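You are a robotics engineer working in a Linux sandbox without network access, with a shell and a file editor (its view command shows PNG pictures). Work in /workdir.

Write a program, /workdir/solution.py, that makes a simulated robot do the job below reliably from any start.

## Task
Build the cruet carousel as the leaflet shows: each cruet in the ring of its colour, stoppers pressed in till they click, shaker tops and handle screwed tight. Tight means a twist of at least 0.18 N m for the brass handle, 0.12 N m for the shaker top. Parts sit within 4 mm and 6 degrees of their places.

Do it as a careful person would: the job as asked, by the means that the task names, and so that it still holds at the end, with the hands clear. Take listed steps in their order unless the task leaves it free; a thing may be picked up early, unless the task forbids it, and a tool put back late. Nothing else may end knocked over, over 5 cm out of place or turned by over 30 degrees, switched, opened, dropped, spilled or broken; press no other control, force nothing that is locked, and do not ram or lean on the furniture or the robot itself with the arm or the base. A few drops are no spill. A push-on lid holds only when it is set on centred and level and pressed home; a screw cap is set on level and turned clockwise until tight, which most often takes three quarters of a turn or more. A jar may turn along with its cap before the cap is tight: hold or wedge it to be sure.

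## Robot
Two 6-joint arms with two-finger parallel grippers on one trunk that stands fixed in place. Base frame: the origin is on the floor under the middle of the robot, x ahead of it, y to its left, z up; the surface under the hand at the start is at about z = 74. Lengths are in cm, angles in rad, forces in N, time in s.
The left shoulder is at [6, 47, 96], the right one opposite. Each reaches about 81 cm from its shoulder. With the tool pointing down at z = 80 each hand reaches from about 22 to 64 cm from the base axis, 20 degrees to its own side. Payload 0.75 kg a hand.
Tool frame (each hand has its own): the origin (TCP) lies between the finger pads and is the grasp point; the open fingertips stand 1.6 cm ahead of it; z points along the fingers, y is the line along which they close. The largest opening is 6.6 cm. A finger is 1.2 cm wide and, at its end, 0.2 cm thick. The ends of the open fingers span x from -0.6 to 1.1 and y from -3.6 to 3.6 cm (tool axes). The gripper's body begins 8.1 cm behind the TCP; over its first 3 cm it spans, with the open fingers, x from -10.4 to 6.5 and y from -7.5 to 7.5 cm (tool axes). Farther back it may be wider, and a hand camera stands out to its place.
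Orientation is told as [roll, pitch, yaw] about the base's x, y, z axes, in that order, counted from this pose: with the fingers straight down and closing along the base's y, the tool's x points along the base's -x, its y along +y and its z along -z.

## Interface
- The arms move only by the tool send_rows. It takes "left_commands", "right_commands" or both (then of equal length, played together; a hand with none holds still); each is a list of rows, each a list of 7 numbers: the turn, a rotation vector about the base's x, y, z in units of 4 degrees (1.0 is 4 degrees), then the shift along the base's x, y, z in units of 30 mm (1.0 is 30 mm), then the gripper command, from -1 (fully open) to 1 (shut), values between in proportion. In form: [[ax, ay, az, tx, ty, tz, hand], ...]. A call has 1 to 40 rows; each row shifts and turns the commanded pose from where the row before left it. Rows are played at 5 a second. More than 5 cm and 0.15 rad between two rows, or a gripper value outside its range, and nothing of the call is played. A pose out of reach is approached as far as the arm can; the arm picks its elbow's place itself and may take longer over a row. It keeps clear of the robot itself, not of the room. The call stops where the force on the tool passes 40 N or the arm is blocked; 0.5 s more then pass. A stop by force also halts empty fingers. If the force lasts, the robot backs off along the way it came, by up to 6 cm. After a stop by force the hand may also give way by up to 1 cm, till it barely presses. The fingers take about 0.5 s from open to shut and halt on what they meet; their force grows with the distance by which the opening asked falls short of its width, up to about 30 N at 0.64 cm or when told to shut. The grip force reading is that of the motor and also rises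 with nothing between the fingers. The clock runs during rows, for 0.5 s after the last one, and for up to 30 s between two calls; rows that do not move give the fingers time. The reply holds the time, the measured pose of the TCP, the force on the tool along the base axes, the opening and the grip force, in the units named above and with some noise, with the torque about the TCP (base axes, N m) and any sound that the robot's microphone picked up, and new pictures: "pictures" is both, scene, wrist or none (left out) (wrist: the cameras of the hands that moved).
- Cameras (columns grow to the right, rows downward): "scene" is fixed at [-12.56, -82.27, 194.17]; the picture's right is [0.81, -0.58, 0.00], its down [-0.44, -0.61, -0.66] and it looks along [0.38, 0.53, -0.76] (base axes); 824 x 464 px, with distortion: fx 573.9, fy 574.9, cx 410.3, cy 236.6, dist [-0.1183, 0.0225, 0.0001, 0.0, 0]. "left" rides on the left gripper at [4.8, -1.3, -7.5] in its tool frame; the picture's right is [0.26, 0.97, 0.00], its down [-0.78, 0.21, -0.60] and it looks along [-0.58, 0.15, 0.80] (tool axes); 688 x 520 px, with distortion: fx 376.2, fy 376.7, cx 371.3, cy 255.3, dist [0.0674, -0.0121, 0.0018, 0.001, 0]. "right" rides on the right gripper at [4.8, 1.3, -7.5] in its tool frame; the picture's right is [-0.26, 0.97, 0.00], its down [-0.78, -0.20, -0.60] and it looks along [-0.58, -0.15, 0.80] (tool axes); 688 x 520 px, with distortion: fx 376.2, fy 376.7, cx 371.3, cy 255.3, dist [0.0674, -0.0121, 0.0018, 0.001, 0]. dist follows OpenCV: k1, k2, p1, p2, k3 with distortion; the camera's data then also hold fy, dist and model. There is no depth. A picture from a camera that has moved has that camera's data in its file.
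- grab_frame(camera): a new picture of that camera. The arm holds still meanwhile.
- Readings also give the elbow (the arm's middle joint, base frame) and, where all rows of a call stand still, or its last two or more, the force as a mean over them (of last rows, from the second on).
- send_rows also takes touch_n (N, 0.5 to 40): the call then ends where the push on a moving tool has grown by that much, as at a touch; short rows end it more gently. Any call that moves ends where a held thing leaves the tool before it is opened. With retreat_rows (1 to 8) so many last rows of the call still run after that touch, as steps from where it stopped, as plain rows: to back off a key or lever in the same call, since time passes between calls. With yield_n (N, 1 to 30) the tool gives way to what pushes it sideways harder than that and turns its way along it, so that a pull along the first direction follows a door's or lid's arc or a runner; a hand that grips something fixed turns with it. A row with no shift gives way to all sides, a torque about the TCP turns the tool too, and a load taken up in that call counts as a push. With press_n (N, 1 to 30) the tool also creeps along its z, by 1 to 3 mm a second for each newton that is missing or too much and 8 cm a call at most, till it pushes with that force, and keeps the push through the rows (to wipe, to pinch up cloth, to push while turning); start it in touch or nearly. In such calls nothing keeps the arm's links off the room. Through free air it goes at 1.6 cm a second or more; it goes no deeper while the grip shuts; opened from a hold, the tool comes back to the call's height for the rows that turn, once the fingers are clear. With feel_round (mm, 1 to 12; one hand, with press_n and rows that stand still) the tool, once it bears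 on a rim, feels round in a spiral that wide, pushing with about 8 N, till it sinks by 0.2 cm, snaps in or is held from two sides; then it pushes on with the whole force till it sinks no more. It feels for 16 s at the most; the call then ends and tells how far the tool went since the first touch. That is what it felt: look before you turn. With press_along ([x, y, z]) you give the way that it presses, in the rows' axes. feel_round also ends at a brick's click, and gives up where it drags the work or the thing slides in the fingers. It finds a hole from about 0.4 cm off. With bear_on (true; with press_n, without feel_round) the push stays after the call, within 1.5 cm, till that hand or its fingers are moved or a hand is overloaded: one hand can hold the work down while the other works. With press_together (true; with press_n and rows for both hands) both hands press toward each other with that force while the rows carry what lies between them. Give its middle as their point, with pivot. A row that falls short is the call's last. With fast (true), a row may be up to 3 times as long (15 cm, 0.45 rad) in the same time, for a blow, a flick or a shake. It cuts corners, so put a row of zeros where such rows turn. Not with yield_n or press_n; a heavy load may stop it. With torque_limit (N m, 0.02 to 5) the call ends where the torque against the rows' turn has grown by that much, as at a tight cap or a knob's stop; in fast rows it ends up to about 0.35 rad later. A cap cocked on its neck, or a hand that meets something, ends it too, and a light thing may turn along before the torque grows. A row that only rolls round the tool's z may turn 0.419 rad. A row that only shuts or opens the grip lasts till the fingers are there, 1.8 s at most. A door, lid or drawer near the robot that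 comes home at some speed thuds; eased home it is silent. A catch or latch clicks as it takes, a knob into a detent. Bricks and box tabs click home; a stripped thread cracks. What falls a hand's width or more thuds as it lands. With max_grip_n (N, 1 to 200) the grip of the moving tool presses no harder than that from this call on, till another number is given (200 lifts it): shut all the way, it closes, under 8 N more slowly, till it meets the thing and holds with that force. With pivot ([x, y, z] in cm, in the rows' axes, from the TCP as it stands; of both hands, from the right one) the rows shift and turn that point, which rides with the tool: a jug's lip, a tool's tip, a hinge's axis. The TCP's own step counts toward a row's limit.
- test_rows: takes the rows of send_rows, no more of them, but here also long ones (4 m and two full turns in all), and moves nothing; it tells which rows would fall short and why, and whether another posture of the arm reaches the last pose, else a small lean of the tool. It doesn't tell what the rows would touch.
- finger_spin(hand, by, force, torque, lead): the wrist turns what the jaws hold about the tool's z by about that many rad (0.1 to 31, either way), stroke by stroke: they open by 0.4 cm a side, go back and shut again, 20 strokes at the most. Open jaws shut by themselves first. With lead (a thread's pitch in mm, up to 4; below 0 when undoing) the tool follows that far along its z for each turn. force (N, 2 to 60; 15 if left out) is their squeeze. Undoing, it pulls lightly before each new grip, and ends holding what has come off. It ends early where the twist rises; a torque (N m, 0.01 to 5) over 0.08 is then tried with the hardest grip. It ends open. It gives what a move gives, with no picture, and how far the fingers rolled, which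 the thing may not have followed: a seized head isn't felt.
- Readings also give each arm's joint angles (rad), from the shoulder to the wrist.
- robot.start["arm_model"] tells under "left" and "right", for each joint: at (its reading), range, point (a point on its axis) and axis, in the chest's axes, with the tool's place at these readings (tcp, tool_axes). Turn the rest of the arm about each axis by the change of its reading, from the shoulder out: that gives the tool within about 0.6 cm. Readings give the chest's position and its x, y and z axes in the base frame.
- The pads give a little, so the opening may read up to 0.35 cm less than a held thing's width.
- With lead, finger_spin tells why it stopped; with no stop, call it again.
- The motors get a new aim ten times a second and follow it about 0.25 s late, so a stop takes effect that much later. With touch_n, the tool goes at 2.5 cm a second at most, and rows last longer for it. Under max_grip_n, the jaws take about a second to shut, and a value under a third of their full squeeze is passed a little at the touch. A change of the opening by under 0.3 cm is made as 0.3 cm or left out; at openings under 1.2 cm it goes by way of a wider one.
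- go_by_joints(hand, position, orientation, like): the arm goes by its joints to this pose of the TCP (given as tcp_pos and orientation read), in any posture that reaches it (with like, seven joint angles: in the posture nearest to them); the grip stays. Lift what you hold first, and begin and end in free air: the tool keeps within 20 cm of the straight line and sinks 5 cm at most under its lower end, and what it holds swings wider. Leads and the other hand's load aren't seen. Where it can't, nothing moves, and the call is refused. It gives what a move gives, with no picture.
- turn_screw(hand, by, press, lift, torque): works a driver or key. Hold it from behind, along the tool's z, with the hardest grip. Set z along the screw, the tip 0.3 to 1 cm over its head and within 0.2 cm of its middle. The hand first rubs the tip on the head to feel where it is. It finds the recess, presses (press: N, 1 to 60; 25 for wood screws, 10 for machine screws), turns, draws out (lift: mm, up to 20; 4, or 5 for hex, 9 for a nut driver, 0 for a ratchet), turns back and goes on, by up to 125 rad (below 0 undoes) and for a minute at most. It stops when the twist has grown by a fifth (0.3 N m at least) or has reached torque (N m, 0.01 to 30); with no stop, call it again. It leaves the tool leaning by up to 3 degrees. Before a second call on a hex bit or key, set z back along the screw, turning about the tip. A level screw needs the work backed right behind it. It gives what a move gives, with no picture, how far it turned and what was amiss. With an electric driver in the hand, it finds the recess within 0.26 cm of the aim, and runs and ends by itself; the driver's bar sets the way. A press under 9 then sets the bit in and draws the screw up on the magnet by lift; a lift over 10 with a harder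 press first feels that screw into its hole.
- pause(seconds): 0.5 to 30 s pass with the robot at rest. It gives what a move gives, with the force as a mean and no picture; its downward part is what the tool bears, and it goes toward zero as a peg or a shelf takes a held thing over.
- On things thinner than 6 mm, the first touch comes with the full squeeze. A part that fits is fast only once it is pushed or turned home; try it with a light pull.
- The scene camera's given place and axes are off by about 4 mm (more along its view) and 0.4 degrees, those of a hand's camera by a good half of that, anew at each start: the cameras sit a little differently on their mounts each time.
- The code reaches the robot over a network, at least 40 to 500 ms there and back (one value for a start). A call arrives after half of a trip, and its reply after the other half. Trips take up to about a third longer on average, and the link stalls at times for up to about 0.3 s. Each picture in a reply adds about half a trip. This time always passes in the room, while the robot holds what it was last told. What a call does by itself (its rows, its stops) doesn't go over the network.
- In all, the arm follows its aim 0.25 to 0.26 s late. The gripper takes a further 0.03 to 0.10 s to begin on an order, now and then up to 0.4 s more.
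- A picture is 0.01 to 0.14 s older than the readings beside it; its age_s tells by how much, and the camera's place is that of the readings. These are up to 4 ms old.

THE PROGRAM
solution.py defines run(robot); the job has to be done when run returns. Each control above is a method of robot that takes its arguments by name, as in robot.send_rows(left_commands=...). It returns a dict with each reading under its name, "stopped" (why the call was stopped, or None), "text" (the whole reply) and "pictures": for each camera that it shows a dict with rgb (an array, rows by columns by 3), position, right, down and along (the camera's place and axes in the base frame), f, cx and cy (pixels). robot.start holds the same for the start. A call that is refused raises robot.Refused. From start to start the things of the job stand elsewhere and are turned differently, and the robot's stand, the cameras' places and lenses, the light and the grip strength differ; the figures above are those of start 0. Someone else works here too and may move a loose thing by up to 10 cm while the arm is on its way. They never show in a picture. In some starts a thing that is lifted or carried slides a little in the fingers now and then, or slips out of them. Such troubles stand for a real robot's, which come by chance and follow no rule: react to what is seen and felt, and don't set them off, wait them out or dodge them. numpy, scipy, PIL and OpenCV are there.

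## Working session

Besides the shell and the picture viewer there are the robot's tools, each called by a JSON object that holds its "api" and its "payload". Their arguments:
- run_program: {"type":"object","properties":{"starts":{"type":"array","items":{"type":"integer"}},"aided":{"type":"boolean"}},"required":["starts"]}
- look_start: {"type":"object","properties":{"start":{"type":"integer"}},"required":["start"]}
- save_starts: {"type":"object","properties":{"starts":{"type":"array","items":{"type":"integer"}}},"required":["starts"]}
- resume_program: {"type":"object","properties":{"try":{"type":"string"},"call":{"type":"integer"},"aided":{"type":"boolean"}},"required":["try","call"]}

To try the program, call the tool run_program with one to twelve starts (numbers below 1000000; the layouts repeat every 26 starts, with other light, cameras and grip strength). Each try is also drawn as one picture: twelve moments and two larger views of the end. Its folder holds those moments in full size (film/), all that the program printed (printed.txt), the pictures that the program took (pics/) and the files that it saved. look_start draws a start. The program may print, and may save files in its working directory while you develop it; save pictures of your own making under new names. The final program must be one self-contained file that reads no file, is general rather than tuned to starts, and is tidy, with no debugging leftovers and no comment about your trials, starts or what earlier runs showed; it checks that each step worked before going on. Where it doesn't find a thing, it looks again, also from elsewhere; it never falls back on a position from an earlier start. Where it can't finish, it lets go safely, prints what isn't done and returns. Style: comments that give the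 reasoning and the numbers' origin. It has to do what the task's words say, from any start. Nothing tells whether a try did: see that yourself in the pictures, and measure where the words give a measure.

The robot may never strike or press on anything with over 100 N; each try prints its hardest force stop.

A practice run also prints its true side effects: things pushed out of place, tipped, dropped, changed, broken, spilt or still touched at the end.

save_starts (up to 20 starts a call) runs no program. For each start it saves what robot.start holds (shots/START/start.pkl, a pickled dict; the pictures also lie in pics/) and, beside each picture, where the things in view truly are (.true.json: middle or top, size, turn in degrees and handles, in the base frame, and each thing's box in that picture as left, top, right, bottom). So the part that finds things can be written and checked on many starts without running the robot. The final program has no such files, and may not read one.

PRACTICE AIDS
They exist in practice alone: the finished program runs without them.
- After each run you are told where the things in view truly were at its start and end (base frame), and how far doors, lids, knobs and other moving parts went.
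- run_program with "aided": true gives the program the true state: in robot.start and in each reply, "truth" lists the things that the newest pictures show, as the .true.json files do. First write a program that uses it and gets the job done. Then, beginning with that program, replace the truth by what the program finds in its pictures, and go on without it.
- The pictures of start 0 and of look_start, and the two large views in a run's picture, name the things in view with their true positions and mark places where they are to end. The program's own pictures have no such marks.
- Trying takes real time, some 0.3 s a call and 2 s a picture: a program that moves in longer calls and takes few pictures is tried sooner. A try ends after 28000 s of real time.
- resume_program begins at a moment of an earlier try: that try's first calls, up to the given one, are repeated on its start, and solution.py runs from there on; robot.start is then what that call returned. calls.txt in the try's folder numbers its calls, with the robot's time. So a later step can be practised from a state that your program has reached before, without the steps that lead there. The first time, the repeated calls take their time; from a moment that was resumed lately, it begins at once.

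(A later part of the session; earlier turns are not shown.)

```bash
cd /workdir; cat src/d_shape.py src/e_parts.py
```

```text
class Shape:
    """A solid of revolution: its section as (radius, height) corners, going out, up and back in.

    rims lists the corners that show as crisp circles (all, if left out); limbs tells whether its
    sides show too; a hole is not solid.
    """

    def __init__(self, section, rims=None, limbs=True, solid=True):
        self.section = np.array(section, float)
        self.rims = self.section[self.section[:, 0] > 0 if rims is None else np.array(rims, int)]
        self.radius, self.height = self.section.max(axis=0)
        a, b = self.section, np.roll(self.section, -1, axis=0)
        real = (a[:, 0] > 0) | (b[:, 0] > 0)
        self.a, self.b = a[real], b[real]
        self.normals = unit((self.b - self.a)[:, ::-1] * [1.0, -1.0])
        self.limbs, self.solid = limbs, solid
        # Its outer corners and the middles between them, each with all that lies below, fill it out.
        outer = np.r_[self.section, (self.a + self.b) / 2]
        hidden = ((outer[:, None] <= outer).all(axis=2) & (outer[:, None] < outer).any(axis=2)).any(axis=1)
        self.steps = np.unique(outer[~hidden], axis=0)

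    def edges(self, eye, spacing):
        """Points and tangents of the rims and limbs, as seen from eye (all in its own axes)."""
        points, tangents = [np.zeros((0, 3))], [np.zeros((0, 3))]
        for r, z in self.rims:
            phi = np.linspace(0, 2 * math.pi, int(np.clip(2 * math.pi * r / spacing, 12, 160)), endpoint=False)
            c, s = np.cos(phi), np.sin(phi)
            points.append(np.c_[r * c, r * s, np.full(len(phi), z)])
            tangents.append(np.c_[-s, c, np.zeros(len(phi))])
        off, bearing = max(math.hypot(eye[0], eye[1]), 1e-6), math.atan2(eye[1], eye[0])
        for a, b, n in zip(self.a, self.b, self.normals) if self.limbs else ():
            cosine = (a[0] - n[1] / n[0] * (eye[2] - a[1])) / off if n[0] > 0.05 else 2.0
            if abs(cosine) < 1:
                count = max(1, int(np.linalg.norm(b - a) / spacing))
                rz = a + (b - a) * ((np.arange(count) + 0.5) / count)[:, None]
                for phi in (bearing + math.acos(cosine), bearing - math.acos(cosine)):
                    lift = np.array([heading(phi), UP])
                    points.append(rz @ lift)
                    tangents.append(np.tile(unit(b - a) @ lift, (count, 1)))
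        return np.concatenate(points), np.concatenate(tangents)

    def surface(self, count=160):
        """Points spread evenly over its faces, and their normals."""
        area = np.cumsum(np.linalg.norm(self.b - self.a, axis=1) * (self.a + self.b)[:, 0])
        k = np.arange(count)
        face = np.searchsorted(area, (k + 0.5) / count * area[-1])
        rz = self.a[face] + (self.b - self.a)[face] * (0.2 + 0.6 * (k * 0.7549 % 1))[:, None]
        out = np.c_[np.cos(k * 2.39996), np.sin(k * 2.39996)]  # the golden angle
        return np.c_[out * rz[:, :1], rz[:, 1]], np.c_[out * self.normals[face, :1], self.normals[face, 1]]

    def blocks(self, points, eye):
        """Whether the sight lines from points to eye cut one of its faces (each is a cone)."""
        d = eye - points
        far = np.linalg.norm(d, axis=1, keepdims=True)
        d = d / far
        aa = (d[:, :2] ** 2).sum(axis=1, keepdims=True)
        bb = (d[:, :2] * points[:, :2]).sum(axis=1, keepdims=True)
        cc = (points[:, :2] ** 2).sum(axis=1, keepdims=True)
        nr, nz = self.normals.T
        k0, k1 = (self.normals * self.a).sum(axis=1) - nz * points[:, 2:], -nz * d[:, 2:]
        A, B, C = nr ** 2 * aa - k1 ** 2, nr ** 2 * bb - k0 * k1, nr ** 2 * cc - k0 ** 2
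        square = B * B - A * C
        hit = np.zeros(len(points), bool)
        side = self.b - self.a
        for sign in (1.0, -1.0):
            t = (-B + sign * np.sqrt(np.maximum(square, 0))) / np.where(np.abs(A) < 1e-12, 1e-12, A)
            r = np.sqrt(np.maximum(aa * t * t + 2 * bb * t + cc, 0)) - self.a[:, 0]
            z = points[:, 2:] + t * d[:, 2:] - self.a[:, 1]
            along = (r * side[:, 0] + z * side[:, 1]) / (side ** 2).sum(axis=1)
            hit |= ((square > -1e-9) & (t > 0.06) & (t < far) & (along >= 0) & (along <= 1)
                    & (np.abs(r * nr + z * nz) < 1e-3)).any(axis=1)
        return hit


class Sphere(Shape):
    """A ball resting on its origin; only its silhouette shows."""

    def __init__(self, radius):
        angles = np.linspace(0, math.pi, 9)
        super().__init__(radius * np.c_[np.sin(angles).round(6), 1 - np.cos(angles)], rims=[])

    def edges(self, eye, spacing):
        centre = UP * self.radius
        towards, sine = unit(eye - centre), self.radius / np.linalg.norm(eye - centre)
        a = unit(np.cross(towards, [0.8, 0.6, 0.0]))
        b = np.cross(towards, a)
        phi = np.linspace(0, 2 * math.pi, int(np.clip(2 * math.pi * self.radius / spacing, 16, 80)), endpoint=False)
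        c, s = np.cos(phi)[:, None], np.sin(phi)[:, None]
        return centre + self.radius * (sine * towards + math.sqrt(1 - sine ** 2) * (c * a + s * b)), c * b - s * a


class Thing:
    """A part: its pose (origin in the middle of its underside) and its pieces, each a shape with an offset."""

    def __init__(self, kind, pose, rims_only=False):
        self.kind, self.pose = kind, pose
        self.pieces = KINDS[kind][:1] if rims_only else KINDS[kind]
        self.radius = self.pieces[0][0].radius
        self.height = self.pieces[0][0].height
        self.size = math.hypot(self.radius, self.height / 2) + 0.1  # of a sphere that holds it

    def middle(self):
        return self.pose.apply(UP * self.height / 2)

    def skin(self):
        """Points all over it, in its own axes."""
        shape = self.pieces[0][0]
        out = np.array([heading(a) for a in np.arange(20) * math.pi / 10])
        return np.concatenate([shape.surface(int(40 + 6 * self.radius ** 2))[0]] + [out * r + UP * z for r, z in shape.section])

    def upright(self):
        return self.pose.tilt() < 0.35

    def inverted(self):
        return self.pose.tilt() > math.pi - 0.35

    def away(self, point):
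        """The level distance of its middle from a point, or from many."""
        return np.linalg.norm(np.asarray(point)[..., :2] - self.middle()[:2], axis=-1)

    def posts(self):
        """Upright cylinders (x, y, radius, top) that together hold it."""
        if self.upright():
            return np.array([[*p[:2], r, p[2]] for shape, offset in self.pieces if shape.solid
                             for r, z in shape.steps for p in [self.pose.apply(offset + UP * z)]])
        tilt = self.pose.tilt()
        over = self.radius * math.sin(tilt) + 0.15 * self.height * abs(math.cos(tilt))
        return np.array([[*p[:2], self.radius, p[2] + over]
                         for p in self.pose.apply(np.outer(np.linspace(0.15, 0.85, 4) * self.height, UP))])

    def blocks(self, points, eye):
        points, eye = self.pose.local(points), self.pose.local(eye)
        near = np.linalg.norm(np.cross(unit(eye - points), UP * self.height / 2 - points), axis=1) < self.size
        hit = np.zeros(len(points), bool)
        if near.any():
            for shape, offset in self.pieces:
                if shape.solid:
                    hit[near] |= shape.blocks(points[near] - offset, eye - offset)
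        return hit

    def visible(self, points, view, others):
        keep = view.in_sight(points)
        for thing in [self] + [t for t in others if t is not self]:
            if keep.any() and (thing is self or thing.may_hide(self, view.pose.p)):
                keep[keep] = ~thing.blocks(points[keep], view.pose.p)
        return keep

    def may_hide(self, other, eye):
        a, b = self.middle() - eye, other.middle() - eye
        near, far = np.linalg.norm(a), np.linalg.norm(b)
        return (near - self.size < far + other.size
                and np.linalg.norm(a / near - b / far) < 1.3 * (self.size / near + other.size / far))

    def colours(self, views, others=(), piece=0):
        """Colours from all over one piece's visible surface, as shares of the cameras' white."""
        shape, offset = self.pieces[piece]
        points, normals = shape.surface()
        points, normals = self.pose.apply(points + offset), normals @ self.pose.R.T
        colours = [np.zeros((0, 3))]
        for view in views:
            facing = points[np.sum(unit(view.pose.p - points) * normals, axis=1) > 0.4]
            facing = facing[self.visible(facing, view, others)]
            if len(facing):
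                colours.append(view.sample(view.project(facing)) / view.chain.white)
        return np.concatenate(colours)

    def glint(self, views, others=()):
        """How much a ball's mirror image of the lamp stands out from all round it (up to about 1).

        From any side that image lies at the ball's focus, half its radius above its middle. A sharp
        one stands out by three quarters of white.
        """
        focus, rises = self.pose.p + UP * 1.5, []
        ring = np.array([0.5 * heading(a)[:2] for a in np.arange(12) * math.pi / 6])
        offsets = shift_grid(X_AXIS, Y_AXIS, 0.33, 0.08)[:, None, :2] + np.r_[np.zeros((1, 2)), ring]
        for view in views:
            if view.may_show(focus, 0.0) and self.visible(self.pose.p[None] + UP * 2.0, view, others)[0]:
                pixels = view.project(focus) + offsets * view.focal / view.pose.local(focus)[2]
                pale = (view.sample(pixels) / view.chain.white).min(axis=-1)
                rises.append((pale[:, 0] - pale[:, 1:].max(axis=1)).max())
        # In some views a hand shades the lamp.
        return float(np.percentile(rises, 70)) / 0.75 if rises else 0.0

    def outline(self, view, others=(), pixels=5.0):
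        """Its visible edges in a view, about that many pixels apart: points and picture normals."""
        eye = self.pose.local(view.pose.p)
        if not view.may_show(self.middle(), self.size):
            return np.zeros((0, 3)), np.zeros((0, 2))
        spacing = pixels * max(np.linalg.norm(eye), 6.0) / view.focal[0]
        parts = [shape.edges(eye - offset, spacing) for shape, offset in self.pieces]
        points = self.pose.apply(np.concatenate([p + offset for (p, _), (_, offset) in zip(parts, self.pieces)]))
        tangents = np.concatenate([t for _, t in parts]) @ self.pose.R.T
        keep = self.visible(points, view, others)
        points, tangents = points[keep], tangents[keep]
        along = unit(view.project(points + 0.01 * tangents) - view.project(points))
        return points, along[:, ::-1] * [1.0, -1.0]


def edge_strength(view, pixels, normals, reach):
    """Colour contrast across each edge, at offsets of half a pixel out to reach on both sides."""
    steps = np.arange(-2 * reach - 2, 2 * reach + 3) * 0.5
    line = pixels[:, None] + steps[None, :, None] * normals[:, None]
    aside = normals[:, None, ::-1] * [1.5, -1.5]
    colours = view.sample(np.stack([line - aside, line, line + aside])).mean(axis=0)
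    # Dividing by the brightness's root keeps edges in the shade comparable with those in the light.
    change = colours[:, 4:] - colours[:, :-4]
    return np.linalg.norm(change, axis=2) / np.sqrt(colours[:, 2:-2].mean(axis=2) + 15.0), steps[2:-2]


def nearest_edges(view, pixels, normals, reach):
    """For each predicted edge the offset (px) of the best edge near it, and how clear that is (0..1)."""
    strength, steps = edge_strength(view, pixels, normals, int(math.ceil(reach)) + 1)
    mid = strength[:, 1:-1]
    peak = (mid >= strength[:, :-2]) & (mid > strength[:, 2:])
    clear = mid ** 2 / (mid ** 2 + 0.9 ** 2)  # the grain alone gives about 0.3
    merit = np.where(peak, clear * np.sqrt(np.sqrt(mid)) * np.exp(-(steps[1:-1] / reach) ** 2), 0.0)
    k, rows = merit.argmax(axis=1), np.arange(len(pixels))
    left, top, right = (strength[rows, k + i] for i in range(3))
    offset = steps[k + 1] + 0.25 * (left - right) / np.minimum(left - 2 * top + right, -1e-6)
    found = merit[rows, k] > 0
    return np.where(found, offset, 0.0), np.where(found, clear[rows, k], 0.0)


def edge_equations(thing, view, others, reach):
    """Edge misses of a thing in a view: (change with its twist, misses in px, weights, points)."""
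    points, normals = thing.outline(view, others)
    if len(points) < 4:
        return np.zeros((0, 6)), np.zeros(0), np.zeros(0), np.zeros((0, 3))
    offset, clear = nearest_edges(view, view.project(points), normals, reach)
    across = np.einsum("ni,nij->nj", normals, view.by_point(points))
    weight = clear / (1 + (offset / (0.35 * reach + 0.3)) ** 2) ** 2
    return np.c_[across, np.cross(points - thing.pose.p, across)], offset, weight, points


def fit(loose, views, others=(), reaches=(8, 5, 3, 2, 2), close=False):
    """Moves things until their edges lie on those of the pictures; returns for each the share that do.

    loose lists (things, spread): these things may be off together, about the first one's origin, by
    six sizes (cm, rad) along the base axes, or by twists given as rows. Each view may be off by the
    half millimetre that the calibration leaves. In close work, though, places count as the working
    hand sees them: its view, the first, stays, and the others are shifted to agree with it.
    """
    bases = [np.diag(spread) if np.ndim(spread) == 1 else np.array(spread) for _, spread in loose]
    bases = [basis[np.abs(basis).sum(axis=1) > 0] for basis in bases]
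    ends = np.cumsum([0] + [len(basis) for basis in bases])
    twists = {thing: np.zeros((ends[-1], 6)) for group, _ in loose for thing in group}
    for (group, _), basis, first in zip(loose, bases, ends):
        for thing in group:
            swing = np.cross(basis[:, 3:], thing.pose.p - group[0].pose.p)
            twists[thing][first:first + len(basis)] = np.c_[basis[:, :3] + swing, basis[:, 3:]]
    total, others = np.zeros(ends[-1]), list(dict.fromkeys([*twists, *others]))
    gives = [0.0] + [0.1] * (len(views) - 1) if close else [0.05] * len(views)
    drifts = np.zeros((len(views), 3))
    for reach in reaches:
        H, g, solutions = np.eye(len(total)), -total, []
        tally = {thing: np.array([0.0, 5.0]) for thing in twists}
        for view, give, drift in zip(views, gives, drifts):
            N = np.zeros((len(total) + 4,) * 2)
            for thing, twist in twists.items():
                J, offset, weight, _ = edge_equations(thing, view, others, reach)
                A = np.c_[J[:, :3] * give, J @ twist.T, offset]
                N += A.T @ (A * weight[:, None])
                tally[thing] += weight.sum(), len(weight)
            N[:3, -1] -= drift
            solutions.append(np.linalg.solve(N[:3, :3] + np.eye(3), N[:3, 3:]))
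            N = N[3:, 3:] - N[3:, :3] @ solutions[-1]
            H, g = H + N[:-1, :-1], g + N[:-1, -1]
        step = np.linalg.solve(H, g)
        total = total + step
        for thing, twist in twists.items():
            thing.pose = thing.pose.moved(step @ twist)
        for view, give, drift, solved in zip(views, gives, drifts, solutions) if close else ():
            drift += solved @ np.r_[-step, 1.0]
            view.shift(give * solved @ np.r_[step, -1.0])
    # A ball mirrors its surroundings, so its faint edge says little about whether it is there.
    return {thing: thing.glint(views, others) if thing.kind == "ball" else good / count
            for thing, (good, count) in tally.items()}


def showing_through(thing, host, views, others):
    """The share that shows of those of the host's edges which the thing would hide if it were there."""
    good, count = 0.0, 5.0
    for view in views:
        points, normals = host.outline(view, [other for other in others if other is not thing], 3.0)
        behind = thing.blocks(points, view.pose.p)
        if behind.sum() > 3:
            offset, clear = nearest_edges(view, view.project(points[behind]), normals[behind], 2)
            good, count = good + (clear / (1 + offset ** 2) ** 2).sum(), count + behind.sum()
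    return good / count


def shift_grid(first, second, reach, step):
    """Twists that shift along two directions by up to reach."""
    ticks = np.arange(-round(reach / step), round(reach / step) + 1) * step
    return np.array([np.r_[a * first + b * second, 0, 0, 0] for a in ticks for b in ticks if math.hypot(a, b) <= reach])


def best_twist(things, twists, views, others):
    """Of many small motions about the first thing's origin the one that matches best, and how well (0..1)."""
    origin, others = things[0].pose.p, list(dict.fromkeys([*things, *others]))
    turns = Rotation.from_rotvec(twists[:, 3:]).as_matrix()
    score, count = np.zeros(len(twists)), 1
    for view in views:
        points, normals = (np.concatenate(part) for part in zip(*[thing.outline(view, others, 8.0) for thing in things]))
        if len(points):
            pixels = view.project((points - origin) @ turns.transpose(0, 2, 1) + origin + twists[:, None, :3])
            across, along = (np.sum((np.sqrt(view.sample(pixels + d) + 15) - np.sqrt(view.sample(pixels - d) + 15)) ** 2, axis=-1)
                             for d in (1.3 * normals, normals[:, ::-1] * [1.3, -1.3]))
            score, count = score + (across / (across + 3 * along + 0.3)).sum(axis=1), count + len(points)
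    # Chance moves the score by a quarter of the count's root; a motion has to gain more than that.
    size = np.linalg.norm(twists, axis=1)
    best = np.argmax(score - 0.6 * math.sqrt(count) * np.sqrt(size / size.max()))
    return twists[best], score[best] / (count + 10)


def scan(things, twists, views, others=()):
    """Moves things by the best of these twists.

    This finds the right edges where fit, which goes to the nearest ones, would settle on wrong ones.
    """
    twist, origin = best_twist(things, twists, views, others)[0], things[0].pose.p
    for thing in things:
        thing.pose = Pose(origin + twist[:3], turn(twist[3:])) @ thing.pose.shifted(-origin)


TABLE = 74.0  # from the robot's description
TRAY = 74.5  # the trays' floors are 5 mm thick
POCKET_CIRCLE, RING_CIRCLE = 4.6, 6.8


def _one(*args, **kwargs):
    return [(Shape(*args, **kwargs), np.zeros(3))]


def _around(shape, radius, count):
    return [(shape, radius * heading(2 * math.pi * k / count)) for k in range(count)]


# The kit's parts (cm), measured by fitting these sections to close views from several sides.
_SHAKER = _one([(0, 0), (1.82, 0), (2.0, 0.25), (2.0, 4.23), (1.4, 4.66), (1.4, 6.0), (1.03, 6.0), (1.03, 4.6),
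                (0, 4.6)], rims=[1, 3, 4, 5, 6])
_BOTTLE = _one([(0, 0), (1.8, 0), (2.0, 0.27), (1.98, 4.88), (1.08, 6.27), (1.08, 7.62), (0.65, 7.62), (0.65, 6.2),
                (0, 6.2)], rims=[1, 4, 5, 6])
KINDS = {
    "foot": _one([(0, 0), (8.5, 0), (8.5, 1.0), (8.02, 1.55), (5.32, 1.55), (3.89, 1.55), (0.6, 1.55), (0.6, 6.7),
                  (0.5, 6.88), (0.4, 6.88), (0.4, 9.0), (0.28, 9.15), (0, 9.15)], rims=[1, 2, 3, 4, 5, 6, 8, 11]),
    "cage": _one([(0.65, 0), (6.1, 0), (6.1, 1.0), (1.4, 1.0), (1.4, 1.87), (0.65, 1.87)])
    + _around(Shape([(1.06, 0), (1.2, 0), (1.2, 1.0), (1.06, 1.0)], rims=[3], limbs=False, solid=False),
              POCKET_CIRCLE, 6),
    "ball": [(Sphere(1.0), np.zeros(3))],
    "platter": _one([(0.65, 0), (9.8, 0), (9.8, 0.87), (9.65, 1.0), (1.69, 1.0), (1.69, 3.22), (0.68, 3.22)],
                    rims=[1, 2, 4, 5, 6])
    + _around(Shape([(0, 1.0), (2.42, 1.0), (2.42, 1.8), (2.32, 1.8), (2.13, 1.58), (2.13, 1.03), (0, 1.03)],
                    rims=[1, 2, 4, 5]), RING_CIRCLE, 5),
    "collar": _one([(0.45, 0), (1.4, 0), (1.4, 0.8), (0.52, 0.8)]),
    "handle": _one([(0, 0), (1.26, 0), (1.26, 1.59), (0.55, 2.09), (0.55, 4.3), (1.27, 4.61), (1.27, 5.81),
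                    (0.78, 6.33), (0, 6.33)]),
    "pepper": _SHAKER,
    "salt": _SHAKER,
    "chilli": _one([(0, 0), (1.85, 0), (2.0, 0.22), (2.0, 4.8), (1.64, 4.8), (1.64, 0.8), (0, 0.8)], rims=[1, 3, 4]),
    "vinegar": _BOTTLE,
    "soy": _BOTTLE,
    "lid": _one([(0, 0), (1.5, 0), (1.5, 0.68), (2.0, 0.68), (2.0, 0.98), (0.69, 1.42), (0.69, 2.58), (0.5, 2.8),
                 (0, 2.8)]),
    "stopper": _one([(0, 0), (0.5, 0), (0.63, 0.15), (0.63, 0.9), (1.1, 0.9), (1.1, 2.2), (0.8, 2.58), (0, 2.58)],
                    rims=[1, 4, 6]),
    "top": _one([(1.43, 0), (1.66, 0), (1.66, 1.56), (0, 1.56), (0, 1.38), (1.43, 1.38)]),
}

COUNTS = {**dict.fromkeys(KINDS, 1), "ball": 6, "stopper": 2, "top": 2}
CRUETS = ("soy", "vinegar", "chilli", "salt", "pepper")

# Colours as shares of white. A cruet's is the mean of its own and that of its ring, which is lit from above.
COLOURS = {"soy": (0.15, 0.15, 0.14), "vinegar": (0.5, 0.16, 0.13), "chilli": (0.24, 0.41, 0.3),
           "salt": (0.68, 0.68, 0.66), "pepper": (0.17, 0.25, 0.4), "lid": (0.3, 0.5, 0.36),
           "handle": (0.4, 0.27, 0.06), "collar": (0.55, 0.42, 0.11), "stopper": (0.72, 0.7, 0.66),
           "top": (0.55, 0.55, 0.53), "ball": (0.42, 0.38, 0.32)}


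def colour_gap(colours, kind):
    """How unlike a kind the median of some colours is: by hue, and less by brightness, which shade changes."""
    r, g, b = np.log((np.median(colours, axis=0) + 0.03) / (np.array(COLOURS[kind]) + 0.03))
    return math.hypot(r - g, b - g, 0.5 * g)
```

```bash
cd /workdir; cat src/f_find.py
```

```text
def calibrate(views, chains, tracks, things=(), rounds=12):
    """Finds both arms' reading errors from the feature tracks and, once found, the parts' edges.

    The features tie the views together; the parts, which stand at known heights, fix the rest.
    Returns the share of the features that fit.
    """
    prior, each = np.tile(Chain.SPREAD, len(chains)) ** -2.0, len(Chain.SPREAD)
    for k in range(rounds):
        H, g, follow, share = feature_equations(views, chains, tracks, 1.5 if things else max(1.5, 40 * 0.6 ** k))
        H, g = H + np.diag(prior), g + prior * np.concatenate([chain.errors for chain in chains])
        solutions = []
        for thing in things:
            rows = [np.zeros((0, len(g) + 4))]
            for view in views:
                J, offset, weight, points = edge_equations(thing, view, things, max(2.0, 6.0 - 1.5 * k))
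                by_error = np.zeros((len(J), len(g)))
                first = each * chains.index(view.chain)
                by_camera = -np.c_[J[:, :3], np.cross(points - view.pose.p, J[:, :3])]
                by_error[:, first:first + each] = by_camera @ view.by_errors()
                # Neighbouring edge points err alike: a part counts for some 40 of them in a view.
                weight = weight * 40.0 / (40.0 + weight.sum()) / 0.5 ** 2
                rows.append(np.c_[J[:, [0, 1, 5]], by_error, -offset] * np.sqrt(weight)[:, None])
            A = np.concatenate(rows)
            N = A.T @ A
            solved = np.linalg.solve(N[:3, :3] + np.diag([1.0, 1.0, 100.0]), N[:3, 3:])
            N = N[3:, 3:] - N[3:, :3] @ solved
            H, g = H + N[:-1, :-1], g + N[:-1, -1]
            solutions.append(solved)
        step = -np.linalg.solve(H, g)
        follow(step)
        for thing, solved in zip(things, solutions):
            x, y, spin = -solved @ np.r_[step, 1.0]
            thing.pose = thing.pose.moved(np.array([x, y, 0, 0, 0, spin]))
        for i, chain in enumerate(chains):
            chain.errors += step[each * i:each * i + each]
        for view in views:
            view.update()
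    return share


class Chart:
    """A patch of the table as the views show it from above, level by level."""

    def __init__(self, views, low, high, cell=0.1):
        self.views, self.cell = views, cell
        self.xs, self.ys = (np.arange(a, b, cell) for a, b in zip(low, high))
        self.fields = {}

    def points(self, z, stride=1):
        x, y = np.meshgrid(self.xs[::stride], self.ys[::stride], indexing="ij")
        return np.stack([x, y, np.full(x.shape, z)], axis=-1)

    def from_above(self, view, z):
        """A view redrawn on the level z: (slices of the chart, colours, weights); None if it shows none of it."""
        coarse = self.points(z, 8)
        pixels = view.project(coarse).astype(np.float32)
        rise = view.pose.p - coarse
        far = np.linalg.norm(rise, axis=-1)
        # Far and slanting parts of a view are too coarse to count.
        weight = view.clear_at(pixels) * np.clip(2.5 * (rise[..., 2] / far - 0.35), 0, 1) * np.clip((50 - far) / 20, 0, 1)
        i, j = np.nonzero(weight)
        if len(i) < 4 or i.min() == i.max() or j.min() == j.max():
            return None
        part = np.s_[i.min():i.max() + 1, j.min():j.max() + 1]
        size = (8 * (j.max() - j.min()), 8 * (i.max() - i.min()))
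        fine = [cv2.warpAffine(a[part].astype(np.float32), np.diag([8.0, 8.0, 1.0])[:2], size) for a in (pixels, weight)]
        return (np.s_[8 * i.min():8 * i.max(), 8 * j.min():8 * j.max()],
                cv2.remap(view.smooth, fine[0], None, cv2.INTER_LINEAR).astype(np.float32), fine[1] * view.clear_at(fine[0]))

    def field(self, z):
        """The mean direction of edges on a level: cosine and sine of twice their normal's angle, by their strength.

        Edges that truly lie on the level agree between the views; all others average out.
        """
        z = round(z, 1)
        if z not in self.fields:
            total = np.zeros((3, len(self.xs), len(self.ys)), np.float32)
            for view in self.views:
                drawn = self.from_above(view, z)
                if drawn:
                    part, colours, weight = drawn
                    root = np.sqrt(colours + 15.0)  # as in edge_strength
                    gx, gy = (cv2.Sobel(root, cv2.CV_32F, *order) for order in ((0, 1), (1, 0)))
                    xx, yy, xy = (np.einsum("ijk,ijk->ij", a, b) for a, b in ((gx, gx), (gy, gy), (gx, gy)))
                    total[:, part[0], part[1]] += weight * np.array([xx - yy, 2 * xy, xx + yy + 1.5]) / (xx + yy + 1.5)
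            self.fields[z] = (total[:2] / (total[2] + 0.15)).astype(np.float16)
        return self.fields[z]

    def match(self, points, tangents):
        """How well edges through these points, with x and y counted from each place of the chart, show (up to 1)."""
        n = int(np.abs(points[:, :2]).max() / self.cell) + 3
        cells = np.round(points[:, :2] / self.cell).astype(int) + n
        twice = 2 * np.arctan2(tangents[:, 0], -tangents[:, 1])
        score = np.zeros((len(self.xs), len(self.ys)), np.float32)
        for z in np.unique(points[:, 2].round(1)):
            own = points[:, 2].round(1) == z
            for field, part in zip(self.field(z), (np.cos, np.sin)):
                kernel = np.zeros((2 * n + 1, 2 * n + 1), np.float32)
                np.add.at(kernel, tuple(cells[own].T), part(twice[own]) / len(points))
                score += cv2.filter2D(field.astype(np.float32), -1, cv2.GaussianBlur(kernel, (0, 0), 0.7),
                                      borderType=cv2.BORDER_CONSTANT)
        return score

    def glints(self, z):
        """How far small white spots on a level stand out from their surroundings, as a share of white."""
        total = np.zeros((2, len(self.xs), len(self.ys)), np.float32)
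        disc = cv2.getStructuringElement(cv2.MORPH_ELLIPSE, (int(1.1 / self.cell),) * 2)
        for view in self.views:
            drawn = self.from_above(view, z)
            if drawn:
                part, colours, weight = drawn
                spots = cv2.morphologyEx((colours / view.chain.white).min(axis=2).astype(np.float32), cv2.MORPH_TOPHAT, disc)
                total[:, part[0], part[1]] += weight * np.array([spots, np.ones_like(spots)])
        return total[0] / (total[1] + 0.15)

    def peaks(self, score, count):
        """The cells of the highest scores that lie at least 1.2 cm apart."""
        cells, score, n = [], score.copy(), int(1.2 / self.cell)
        for _ in range(count):
            i, j = np.unravel_index(score.argmax(), score.shape)
            cells.append((i, j))
            score[max(i - n, 0):i + n + 1, max(j - n, 0):j + n + 1] = -1
        return cells


# The circles (radius, height) by which each kind is first spotted from above.
MARKS = {
    "foot": [(5.32, 1.55), (3.89, 1.55), (8.5, 1.0)],
    "cage": [(6.1, 1.0), (0.65, 1.87)],
    "platter": [(9.8, 0.95), (1.69, 3.22)],
    "collar": [(1.4, 0.8), (0.5, 0.8)],
    "handle": [(0.78, 6.33), (1.27, 5.81)],
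    "pepper": [(1.4, 6.0), (1.03, 6.0)],
    "salt": [(1.4, 6.0), (1.03, 6.0)],
    "chilli": [(2.0, 4.8), (1.64, 4.8)],
    "vinegar": [(1.08, 7.62), (0.65, 7.62)],
    "soy": [(1.08, 7.62), (0.65, 7.62)],
    "lid": [(2.0, 0.98)],
    "stopper": [(0.8, 2.58), (1.1, 2.0)],
    "top": [(1.66, 1.56)],
}


def rests(kind):
    """The poses in which a part can rest on level ground at height zero, the upright one first."""
    shape = KINDS[kind][0][0]
    poses = [Pose(np.zeros(3))]
    if kind not in ("foot", "cage", "platter", "ball"):
        section = np.r_[shape.section, shape.section * [-1, 1]]
        corners = section[ConvexHull(section).vertices]
        centre = np.array([0.0, shape.surface()[0][:, 2].mean()])
        for a, b in zip(corners, np.roll(corners, -1, axis=0)):
            nr, nz = unit((b - a)[::-1] * [1.0, -1.0])
            length = np.linalg.norm(b - a)
            if nr > 0.1 and length > 1.0 and 0.15 < (centre - a) @ (b - a) / length ** 2 < 0.85:
                poses.append(Pose(UP * (a @ [nr, nz]), turn([0.0, math.atan2(nr, -nz), 0.0])))
        if kind not in ("collar", "lid"):  # the collar is the same either way up; the lid can't stand on its knob
            poses.append(Pose(UP * shape.height, turn([0.0, math.pi, 0.0])))
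    return poses


def resting(kind, rest, place, yaw):
    """The pose of a part that rests as in rest, turned by yaw, with its middle over a place on the ground."""
    return Pose(place, turn(UP * yaw)) @ rest.shifted(-Thing(kind, rest).middle() * [1, 1, 0])


def matches(chart, thing):
    """For each yaw that matters, how well a thing at its height would show at each place of the chart."""
    rest = thing.pose
    if thing.kind == "ball":
        yield 0.0, chart.glints(rest.p[2] + 1.5)
    elif thing.upright():
        ring = np.array([heading(a) for a in np.arange(400) * math.pi / 200])
        marks = [(r * ring + UP * (rest.p[2] + z), np.cross(UP, ring)) for r, z in MARKS[thing.kind]]
        yield 0.0, chart.match(*(np.concatenate(part) for part in zip(*marks)))
    else:
        # Its edges as seen from above, as far as they run level, each put on the nearest half centimetre.
        eye = rest.local(thing.middle() + [0.1, 0.1, 60.0])
        points, tangents = thing.pieces[0][0].edges(eye, 0.05)
        points, tangents = rest.apply(points), tangents @ rest.R.T
        keep = (np.abs(tangents[:, 2]) < 0.6) & ~thing.blocks(points, rest.apply(eye))
        points, tangents = points[keep] - thing.middle() * [1, 1, 0], tangents[keep]
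        points[:, 2] = np.round(points[:, 2] * 2) / 2
        for yaw in np.arange(1 if thing.inverted() else 24) * math.pi / 12:
            yield yaw, chart.match(points @ turn(UP * yaw).T, tangents @ turn(UP * yaw).T)


def candidates(chart, kind, rest, free, count):
    """Things of a kind, resting in the pose rest, at the likeliest of the chart's free places."""
    thing = Thing(kind, rest)
    score, best_yaw = np.full(free.shape, -1.0), np.zeros(free.shape)
    for yaw, trial in matches(chart, thing):
        better = free & (trial > score)
        score[better], best_yaw[better] = trial[better], yaw
    things = []
    for i, j in chart.peaks(score, count):
        if score[i, j] > 0.15:
            things.append(Thing(kind, resting(kind, rest, [chart.xs[i], chart.ys[j], 0.0], best_yaw[i, j])))
            if len(thing.pieces) > 1:
                find_spin(things[-1], chart.views)
    return things


def find_spin(thing, views, others=()):
    """Turns the cage or the platter about its axis until its pockets or rings lie on those of the pictures.

    It turns by half their pitch at the most, so each piece keeps its number.
    """
    pitch = 2 * math.pi / (len(thing.pieces) - 1)
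    shape, offset = thing.pieces[1]
    spins = np.arange(-0.5, 0.5, 0.01) * pitch
    phi = np.arange(20) * math.pi / 10
    out = np.c_[np.cos(phi), np.sin(phi), 0 * phi]
    centres = np.array([[turn(UP * spin) @ piece[1] for piece in thing.pieces[1:]] for spin in spins])
    total, count = np.zeros(len(spins)), np.zeros(len(spins))
    for view in views:
        if view.may_show(thing.middle(), thing.size):
            # Inside a pocket or ring the colour is another than just outside.
            inner, outer = (view.project(thing.pose.apply(centres[:, :, None] + out * (shape.radius + d)
                                                          + UP * (shape.height + 1.0) / 2)) for d in (-0.45, 0.45))
            flat = inner.reshape(len(spins), -1, 2).astype(np.float32)
            clear = view.clear_at(flat) * view.clear_at(outer.reshape(flat.shape).astype(np.float32))
            change = np.linalg.norm(np.sqrt(view.sample(inner) + 15) - np.sqrt(view.sample(outer) + 15), axis=-1)
            total += (np.minimum(change, 3.0).reshape(clear.shape) * clear).sum(axis=1)
            count += clear.sum(axis=1)
    thing.pose = Pose(thing.pose.p, thing.pose.R @ turn(UP * spins[np.argmax(total / (count + 10))]))


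class Plate:
    """A flat rectangle with round corners that lies roughly square to the robot: a tray or the ball strip."""

    def __init__(self, pose, half, corner):
        self.pose, self.half, self.corner = pose, np.array(half), corner

    def border(self, spacing, inset=0.0):
        """Points and tangents along its straight edges."""
        points, tangents = [], []
        for axis, sign in ((0, 1), (0, -1), (1, 1), (1, -1)):
            length = self.half[1 - axis] - max(self.corner, inset)
            for t in np.linspace(-length, length, int(2 * length / spacing) + 2):
                points.append(np.eye(3)[axis] * sign * (self.half[axis] - inset) + np.eye(3)[1 - axis] * t)
                tangents.append(np.eye(3)[1 - axis])
        return self.pose.apply(points), np.array(tangents) @ self.pose.R.T

    def outside(self, points):
        """How far points lie outside it, seen from above; below zero within."""
        beyond = np.abs((points[..., :2] - self.pose.p[:2]) @ self.pose.R[:2, :2]) - self.half
        return np.linalg.norm(np.maximum(beyond, 0), axis=-1) + np.minimum(beyond.max(axis=-1), 0)


def find_plate(chart, half, corner, z, allowed):
    """The best match for a plate with its top at z and its middle at an allowed place: (score, plate)."""
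    best = (-1.0, None)
    for yaw in np.radians(np.arange(-15.0, 15.1)):
        plate = Plate(Pose(UP * z, turn(UP * yaw)), half, corner)
        score = np.where(allowed, chart.match(*plate.border(chart.cell)), -1)
        (i, j), = chart.peaks(score, 1)
        plate.pose.p[:2] = chart.xs[i], chart.ys[j]
        best = max(best, (score[i, j], plate), key=lambda b: b[0])
    return best
```

```bash
cd /workdir; cat src/g_arm.py src/h_plan.py
```

```text
FULL_OPENING = 6.6
WRIST_REACH = 59.2  # shoulder to wrist; the arm is straight at 60.6, and steers badly just before


class Trouble(Exception):
    """A step did not go as planned."""


class Slipped(Trouble):
    """A part has left the hand."""


def row(twist, grip):
    """A row of send_rows: turns count in 4 degrees, shifts in 3 cm."""
    return [float(x) for x in np.r_[np.degrees(twist[3:]) / 4, twist[:3] / 3, grip]]


class Link:
    """The line to the robot; keeps the newest readings and notes when a click is heard."""

    def __init__(self, robot):
        self.robot = robot
        self.reply = dict(robot.start)
        self.clicked = False

    def call(self, name, **arguments):
        try:
            answer = getattr(self.robot, name)(**arguments)
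        except self.robot.Refused as refusal:
            raise Trouble("the robot refused: %s" % refusal) from refusal
        self.reply.update(answer)
        sounds = " ".join(line for line in answer["text"].splitlines() if line.startswith("heard"))
        self.clicked |= "snap" in sounds or "click" in sounds
        return answer

    def send(self, rows_by_arm, **options):
        """Plays rows, 40 at a call, for one hand or both; returns why they were stopped, or None."""
        length = max(len(rows) for rows in rows_by_arm.values())
        for first in range(0, length, 40):
            commands = {arm.side + "_commands": (rows + arm.still(length - len(rows)))[first:first + 40]
                        for arm, rows in rows_by_arm.items()}
            if self.call("send_rows", **commands, **options)["stopped"]:
                for arm in rows_by_arm:  # after a stop the command is the measured pose
                    arm.slack, arm.strain = np.zeros(6), np.zeros(6)
                break
        return self.reply["stopped"]


class Arm:
    """Moves one hand to true poses, in spite of reading errors and joint friction."""

    # A joint follows its command only once that leads by PLAY, and then pushes by STIFF (N m per rad)
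    # for each further lead. Both are from comparing commands with readings.
    PLAY = np.radians([0.2, 0.65, 0.25, 0.2, 0.25, 0.3])
    STIFF = np.array([43.0, 265.0, 227.0, 10.4, 37.0, 10.4])
    RUN = np.radians([0.7, 1.6, 0.8, 1.0, 1.0, 1.5])  # a run well beyond the play

    def __init__(self, link, side):
        self.link, self.side = link, side
        self.sign = 1.0 if side == "left" else -1.0
        self.chain = Chain(link.reply, side)
        self.eye = np.array([4.8, -1.3 * self.sign, -7.5])  # its camera, in tool axes
        self.slack = np.zeros(6)  # how far each joint's command is thought to lead it
        self.strain = np.zeros(6)  # and how much farther, since something is in the hand's way
        self.aim = None
        self.grip = -1.0
        self.held, self.hold, self.width = None, None, 0.0  # the part in the hand, its pose in tool axes, its width

    def reading(self, name):
        return self.link.reply[self.side + "_" + name]

    @property
    def opening(self):
        return float(self.reading("grip_width"))

    def read_pose(self):
        return Pose(self.reading("tcp_pos"), Rotation.from_euler("xyz", self.reading("orientation")).as_matrix() @ TOOL_DOWN)

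    def joints(self):
        """Read joint angles, sharpened by the tool's pose, which is told more finely."""
        q = np.array(self.reading("joint angles"))[Chain.JOINTS]
        miss = self.chain.frames(q)[0].twist_to(self.read_pose())
        J = self.chain.jacobian(q) * np.array([1, 1, 1, 20, 20, 20])[:, None]
        return q + np.linalg.solve(J.T @ J + 0.5 * np.eye(6), J.T @ (miss * [1, 1, 1, 20, 20, 20]))

    def pose(self):
        return self.chain.correction(self.joints()) @ self.read_pose()

    def held_pose(self):
        return self.pose() @ self.hold

    def bearing(self, point):
        """The heading from the shoulder to a point."""
        return math.atan2(point[1] - self.chain.shoulder[1], point[0] - self.chain.shoulder[0])

    def distance(self, points):
        """The level distance from the shoulder."""
        return np.linalg.norm(points[..., :2] - self.chain.shoulder[:2], axis=-1)

    def reach_left(self, pose):
        """How much nearer than its limit the wrist is for this pose (cm)."""
        wrist = pose.p - pose.R[:, 2] * np.linalg.norm(self.chain.tool.p - self.chain.points[4])
        return WRIST_REACH - np.linalg.norm(wrist - self.chain.shoulder - self.chain.errors[12:15])

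    def within_reach(self, pose):
        """The pose, drawn in towards the shoulder as far as is needed."""
        while self.reach_left(pose) < 0 and self.distance(pose.p) > 20.0:
            pose = pose.shifted(-0.3 * heading(self.bearing(pose.p)))
        return pose

    def joints_for(self, pose):
        """The joint readings at which the hand truly has this pose; None if it can't."""
        q = self.chain.solve(self.chain.base().inverse() @ pose) if self.reach_left(pose) > -0.9 else None
        if q is None:
            return None
        q = q - self.chain.errors[:6]
        inside = (q > self.chain.limits[:, 0] + 0.04) & (q < self.chain.limits[:, 1] - 0.04)
        return q if inside.all() and q[4] > 0.12 else None

    def turns_through(self, poses):
        """Whether the hand can go through these poses without a joint meeting its limit."""
        path = [self.joints_for(pose) for pose in poses[::4] + poses[-1:]]
        return all(q is not None for q in path) and np.abs(np.diff(path, axis=0)).max() < 1.5

    def must_reach(self, pose):
        q = self.joints_for(pose)
        if q is None:
            raise Trouble("the %s hand can't reach %s" % (self.side, np.round(pose.p, 1)))
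        return q

    def way(self, start, goal, pace):
        """Joint angles a row apart from start to goal, with gentle ends and at most pace cm a row.

        The wrist's joints turn evenly, so they never pass a limit. The fingertips go straight but
        for a bend round the shoulder, so the way is in reach if both its ends are.
        """
        a, b = self.chain.true_pose(start).p, self.chain.true_pose(goal).p
        centre, swing = self.chain.shoulder * [1, 1, 0], wrap(self.bearing(b) - self.bearing(a))
        rows = max(np.linalg.norm(b - a) / pace, np.linalg.norm(goal - start) / 0.13)
        ramp = min(2, int(rows / 2))
        steps = np.r_[np.arange(1, ramp + 1) / (ramp + 1), np.ones(max(1, math.ceil(rows - ramp)))]
        steps = np.r_[steps, steps[:ramp][::-1]]
        path = []
        for share in np.cumsum(steps) / steps.sum():
            point = centre + turn(UP * swing * share) @ ((1 - share) * (a - centre) + share * turn(-UP * swing) @ (b - centre))
            q = start + (goal - start) * share
            for _ in range(2):
                J = self.chain.jacobian(q)[:3, :3]
                q[:3] += np.linalg.solve(J.T @ J + 10.0 * np.eye(3), J.T @ (point - self.chain.true_pose(q).p))
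            path.append(q)
        return path

    def path_through(self, goals, pace):
        """The way through several joint postures; it halts a row at each, as the arm would cut the corner."""
        path = [self.joints()]
        for goal in goals:
            path += self.way(path[-1], goal, pace) + [goal]
        return path[1:-1]

    def still(self, count):
        return [row(np.zeros(6), self.grip)] * count

    def rows_for(self, path):
        """Rows that take the joints along path, each joint's command leading it by its play."""
        q = self.joints()
        command = self.chain.frames(q + self.slack + self.strain)[0]
        rows, self.strain, self.aim = [], np.zeros(6), path[-1]
        for aim in path:
            # A joint that has hardly anything to do is left in its friction.
            urge = np.clip(np.abs(aim - q) / np.radians(0.12) - 0.25, 0, 1)
            self.slack = self.slack + urge * (np.sign(aim - q) * self.PLAY - self.slack)
            q, target = aim, self.chain.frames(aim + self.slack)[0]
            twist = command.twist_to(target)
            pieces = math.ceil(max(np.linalg.norm(twist[:3]) / 4.9, np.linalg.norm(twist[3:]) / 0.147, 1e-9))
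            rows += [row(twist / pieces, self.grip)] * pieces
            command = target
        return rows

    def play(self, rows, **options):
        """Sends rows and makes sure that what the hand held is still in it."""
        stopped = self.link.send({self: rows}, **options)
        if self.held and stopped:
            self.link.send({self: self.still(2)})  # gives empty fingers the time to shut
        if self.held and self.has_lost():
            raise Slipped("the %s slipped out of the hand" % self.held.kind)
        return stopped

    def has_lost(self):
        return self.opening < self.width - 0.7

    def follow(self, poses):
        """Goes to the first of some poses that lie close together, and on through the others, a row each."""
        path = [self.must_reach(pose) for pose in poses]
        stopped = self.play(self.rows_for(self.way(self.joints(), path[0], 0.5) + path[1:]))
        if stopped:
            raise Trouble(stopped)

    def move(self, *goals, pace=4.0):
        """A move through free air."""
        stopped = self.play(self.rows_for(self.path_through([self.must_reach(goal) for goal in goals], pace)))
        if stopped:
            raise Trouble(stopped)

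    def approach(self, goal, pace):
        """Comes to goal from 1.5 cm above, on a last run in which every joint slides one way.

        Joints that have no part in coming down still go by more than their play, so that they all
        stop the same distance behind their commands each time.
        """
        q = self.must_reach(goal)
        down = np.linalg.lstsq(self.chain.jacobian(q), np.r_[-1.5 * UP, 0, 0, 0], rcond=1e-4)[0]
        run = np.where(np.abs(down) > 0.0015, np.sign(down), 1.0) * np.maximum(np.abs(down), self.RUN)
        path = self.path_through([q - run], pace)
        stopped = self.play(self.rows_for(path + [q - run * share for share in (1.0, 0.65, 0.3, 0.0)]))
        if stopped:
            raise Trouble(stopped)

    def line_up(self, goal, tolerance):
        """Approaches goal again and again, till friction leaves the held part or the fingertips close enough to it."""
        point = self.hold.p if self.held else UP * TIP_Z
        for count in range(2, 9):
            self.approach(goal, pace=1.5)
            if np.linalg.norm((self.pose().apply(point) - goal.apply(point))[:2]) < tolerance:
                break
            # Chance and a steady error both play in: aim off by a shrinking share of each miss.
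            self.strain = (1 - 1 / count) * (self.aim - self.joints())

    def push(self, goal, pace=0.5, **options):
        """Moves to a goal that something may keep the hand from."""
        stopped = self.play(self.rows_for(self.way(self.joints(), self.must_reach(goal), pace)), **options)
        if not stopped:
            self.strain = self.aim - self.joints()
        return stopped

    def bear(self, poses, force, **options):
        """Goes through poses, a row each, while pushing on what is there with force (N, base axes).

        Simply aiming deeper would make the soft arm skid outward by half as much. Instead each
        joint's command leads by its own share of the load, so the push is straight.
        """
        path = [q + self.chain.jacobian(q)[:3].T @ force / 100 / self.STIFF for q in map(self.must_reach, poses)]
        before = self.joints() + self.strain
        ramp = [before + (path[0] - before) * share for share in (0.33, 0.67)]
        stopped = self.play(self.rows_for(ramp + path) + self.still(2), **options)
        if not stopped:
            self.strain = self.aim - self.joints()
        return stopped

    def relax(self):
        """Takes the command back to where the hand is, so that it does not jump on letting go."""
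        q = self.joints()
        twist = self.chain.frames(q + self.slack + self.strain)[0].twist_to(self.chain.frames(q)[0])
        self.slack, self.strain = np.zeros(6), np.zeros(6)
        self.link.send({self: [row(twist / 3, self.grip)] * 3})

    def ask_opening(self, width):
        """Sets the opening that the next rows ask for."""
        self.grip = float(np.clip(1 - 2 * width / FULL_OPENING, -1, 1))

    def set_opening(self, width):
        self.ask_opening(width)
        self.link.send({self: self.still(1)})

    def shut(self, force):
        self.grip = 1.0
        self.link.send({self: self.still(1)}, max_grip_n=force)
        self.width = self.opening

    def facing(self, target, distance, yaw, lean):
        """The pose at which the camera sees target from that distance, between the fingertips."""
        R = attitude(yaw, lean)
        return Pose(target - R @ (self.eye + distance * unit(np.array([0.0, 0.0, 2.5]) - self.eye)), R)

    def holding_at(self, point, R, axis=UP):
        """The pose nearest to the axes R at which the held part is at point, along axis."""
        own = R @ self.hold.R[:, 2]
        tip = np.cross(own, axis)
        R = turn(unit(tip) * math.atan2(np.linalg.norm(tip), own @ axis)) @ R
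        return Pose(point - R @ self.hold.p, R)

    def look(self):
        picture = self.link.call("grab_frame", camera=self.side)["pictures"][self.side]
        return View(picture, self.chain, self.joints(), self.read_pose(), self.opening)


# Per kind: the width gripped, the lowest height on the part that a fingertip may come to, and the
# height at which it is best gripped (cm above its underside).
GRIPS = {
    "foot": (1.2, 2.0, 3.4),
    "cage": (2.8, 1.15, 1.5),
    "ball": (2.0, 0.7, 1.0),
    "platter": (3.38, 1.3, 2.4),
    "collar": (2.8, 0.13, 0.5),
    "handle": (2.5, 4.2, 5.25),
    "pepper": (4.0, 2.0, 3.3),
    "salt": (4.0, 2.0, 3.3),
    "chilli": (4.0, 2.2, 3.5),
    "vinegar": (4.0, 2.4, 3.7),
    "soy": (4.0, 2.4, 3.7),
    "lid": (1.38, 1.45, 2.05),
    "stopper": (2.2, 1.1, 1.7),
    "top": (3.32, 0.3, 0.9),
}


def grip_pose(kind, lean, x=PAD_X):
    """The tool's pose in a part's own axes when it holds the part with this lean, at x across the pads."""
    _, lowest, best = GRIPS[kind]
    corner = 0.6 * abs(math.sin(lean))  # a leaning fingertip dips by half its width
    depth = float(np.clip((best - lowest - corner) / math.cos(lean), 0.2, TIP_Z))
    R = attitude(0.0, lean)
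    return Pose(UP * (lowest + corner + depth * math.cos(lean)) - R @ [x, 0.0, TIP_Z - depth], R)


def side_grip(kind, lean):
    """Like grip_pose, for turning a part over: the fingertips keep 2 mm off the ground, whether it lies or stands."""
    width, _, best = GRIPS[kind]
    sine, cosine = abs(math.sin(lean)), math.cos(lean)
    height = best - 0.15
    below = height if cosine > 0 else KINDS[kind][0][0].height - height
    depth = min(TIP_Z, (width / 2 - 0.2 - 0.6 * abs(cosine)) / sine, (below - 0.2 - 0.6 * sine) / max(abs(cosine), 0.01))
    R = attitude(0.0, lean)
    return Pose(UP * height - R @ [PAD_X, 0.0, TIP_Z - max(depth, 0.2)], R)


def gap(points, posts, above=1.0):
    """The least distance from points to posts (x, y, radius, top); height over a post counts above times."""
    low, high = points.min(axis=0), points.max(axis=0)
    grown = posts[:, 2:3] + 3.0
    posts = posts[((posts[:, :2] > low[:2] - grown) & (posts[:, :2] < high[:2] + grown)).all(axis=1)
                  & (posts[:, 3] > low[2] - 3.0)]
    if not len(posts):
        return 3.0
    points = points[points[:, 2] < posts[:, 3].max() + 3.0]
    beside = np.hypot(points[:, :1] - posts[:, 0], points[:, 1:2] - posts[:, 1]) - posts[:, 2]
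    over = (points[:, 2:] - posts[:, 3]) * above
    return min(3.0, float(np.where((beside > 0) & (over > 0), np.hypot(beside, over), np.maximum(beside, over)).min()))


def hand_gap(pose, opening, posts, own=None):
    """How clear the hand is of the posts; of those of the part it grips, only its body has to be.

    Fingertips may come close above a surface: heights are well known, and a touch there does no harm.
    """
    body = gap(pose.apply(BODY_POINTS), posts if own is None else np.r_[posts, own])
    return min(gap(pose.apply(finger_points(opening)), posts, above=6.0), body - 0.4)


def frames_at(point, axis=UP):
    """The axes that a part at point, along axis, can be given for gripping it, as it is round.

    For one that stands they differ in yaw. Round one that lies the fingers have to close level,
    which leaves two.
    """
    if abs(axis[2]) > 0.94:
        axis, ys = UP * np.sign(axis[2]), [heading(math.pi / 2 + k * math.pi / 12) for k in range(24)]
    else:
        ys = [sign * unit(np.cross(UP, axis)) for sign in (1.0, -1.0)]
    return [Pose(point, np.c_[np.cross(y, axis), y, axis]) for y in ys]


def frames_of(thing):
    return frames_at(thing.pose.p, thing.pose.R[:, 2])


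def best_stance(arm, frames, grip, opening, posts, own, rise):
    """Among a part's frames the one in which the hand is best off: (merit, frame).

    The hand has to reach it, also rise higher up, and to keep clear on the way down.
    """
    best = (-math.inf, None)
    for frame in frames:
        pose = frame @ grip
        left = min(arm.reach_left(pose), arm.reach_left(pose.shifted(UP * rise)))
        q = arm.joints_for(pose) if left > 0 else None
        if q is None:
            continue
        # Best are postures near the plain one, which leave the wrist room to turn either way.
        merit = 0.04 * min(left, 6.0) - 0.07 * abs(q[5]) - 0.1 * abs(q[3]) - max(0.0, 0.45 - q[4])
        if merit + 1.0 > best[0]:
            clear = min(hand_gap(pose.shifted(UP * up), opening, posts, own) for up in (0.0, 2.5))
            merit += min(clear, 0.5) + 0.5 * min(clear, 1.0) + 4.0 * min(clear - 0.25, 0.0)
            best = max(best, (merit, frame), key=lambda b: b[0])
    return best


class Plan:
    """How a part is to be moved: the arm, the grip, and the part's frames where it is taken and put."""

    def __init__(self, merit=-math.inf, arm=None, grip=None, take=None, put=None):
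        self.merit, self.arm, self.grip, self.take, self.put = merit, arm, grip, take, put

    def sound(self):
        """Whether it is in reach and touches nothing; best_stance gives about 1 for an easy stance."""
        return self.merit > -0.6


def open_for(kind):
    """The opening on the way down to a part: 8 mm to spare on each side."""
    return min(GRIPS[kind][0] + 1.6, FULL_OPENING)


RELEASE = 1.0  # the fingers open by this much to let go
```

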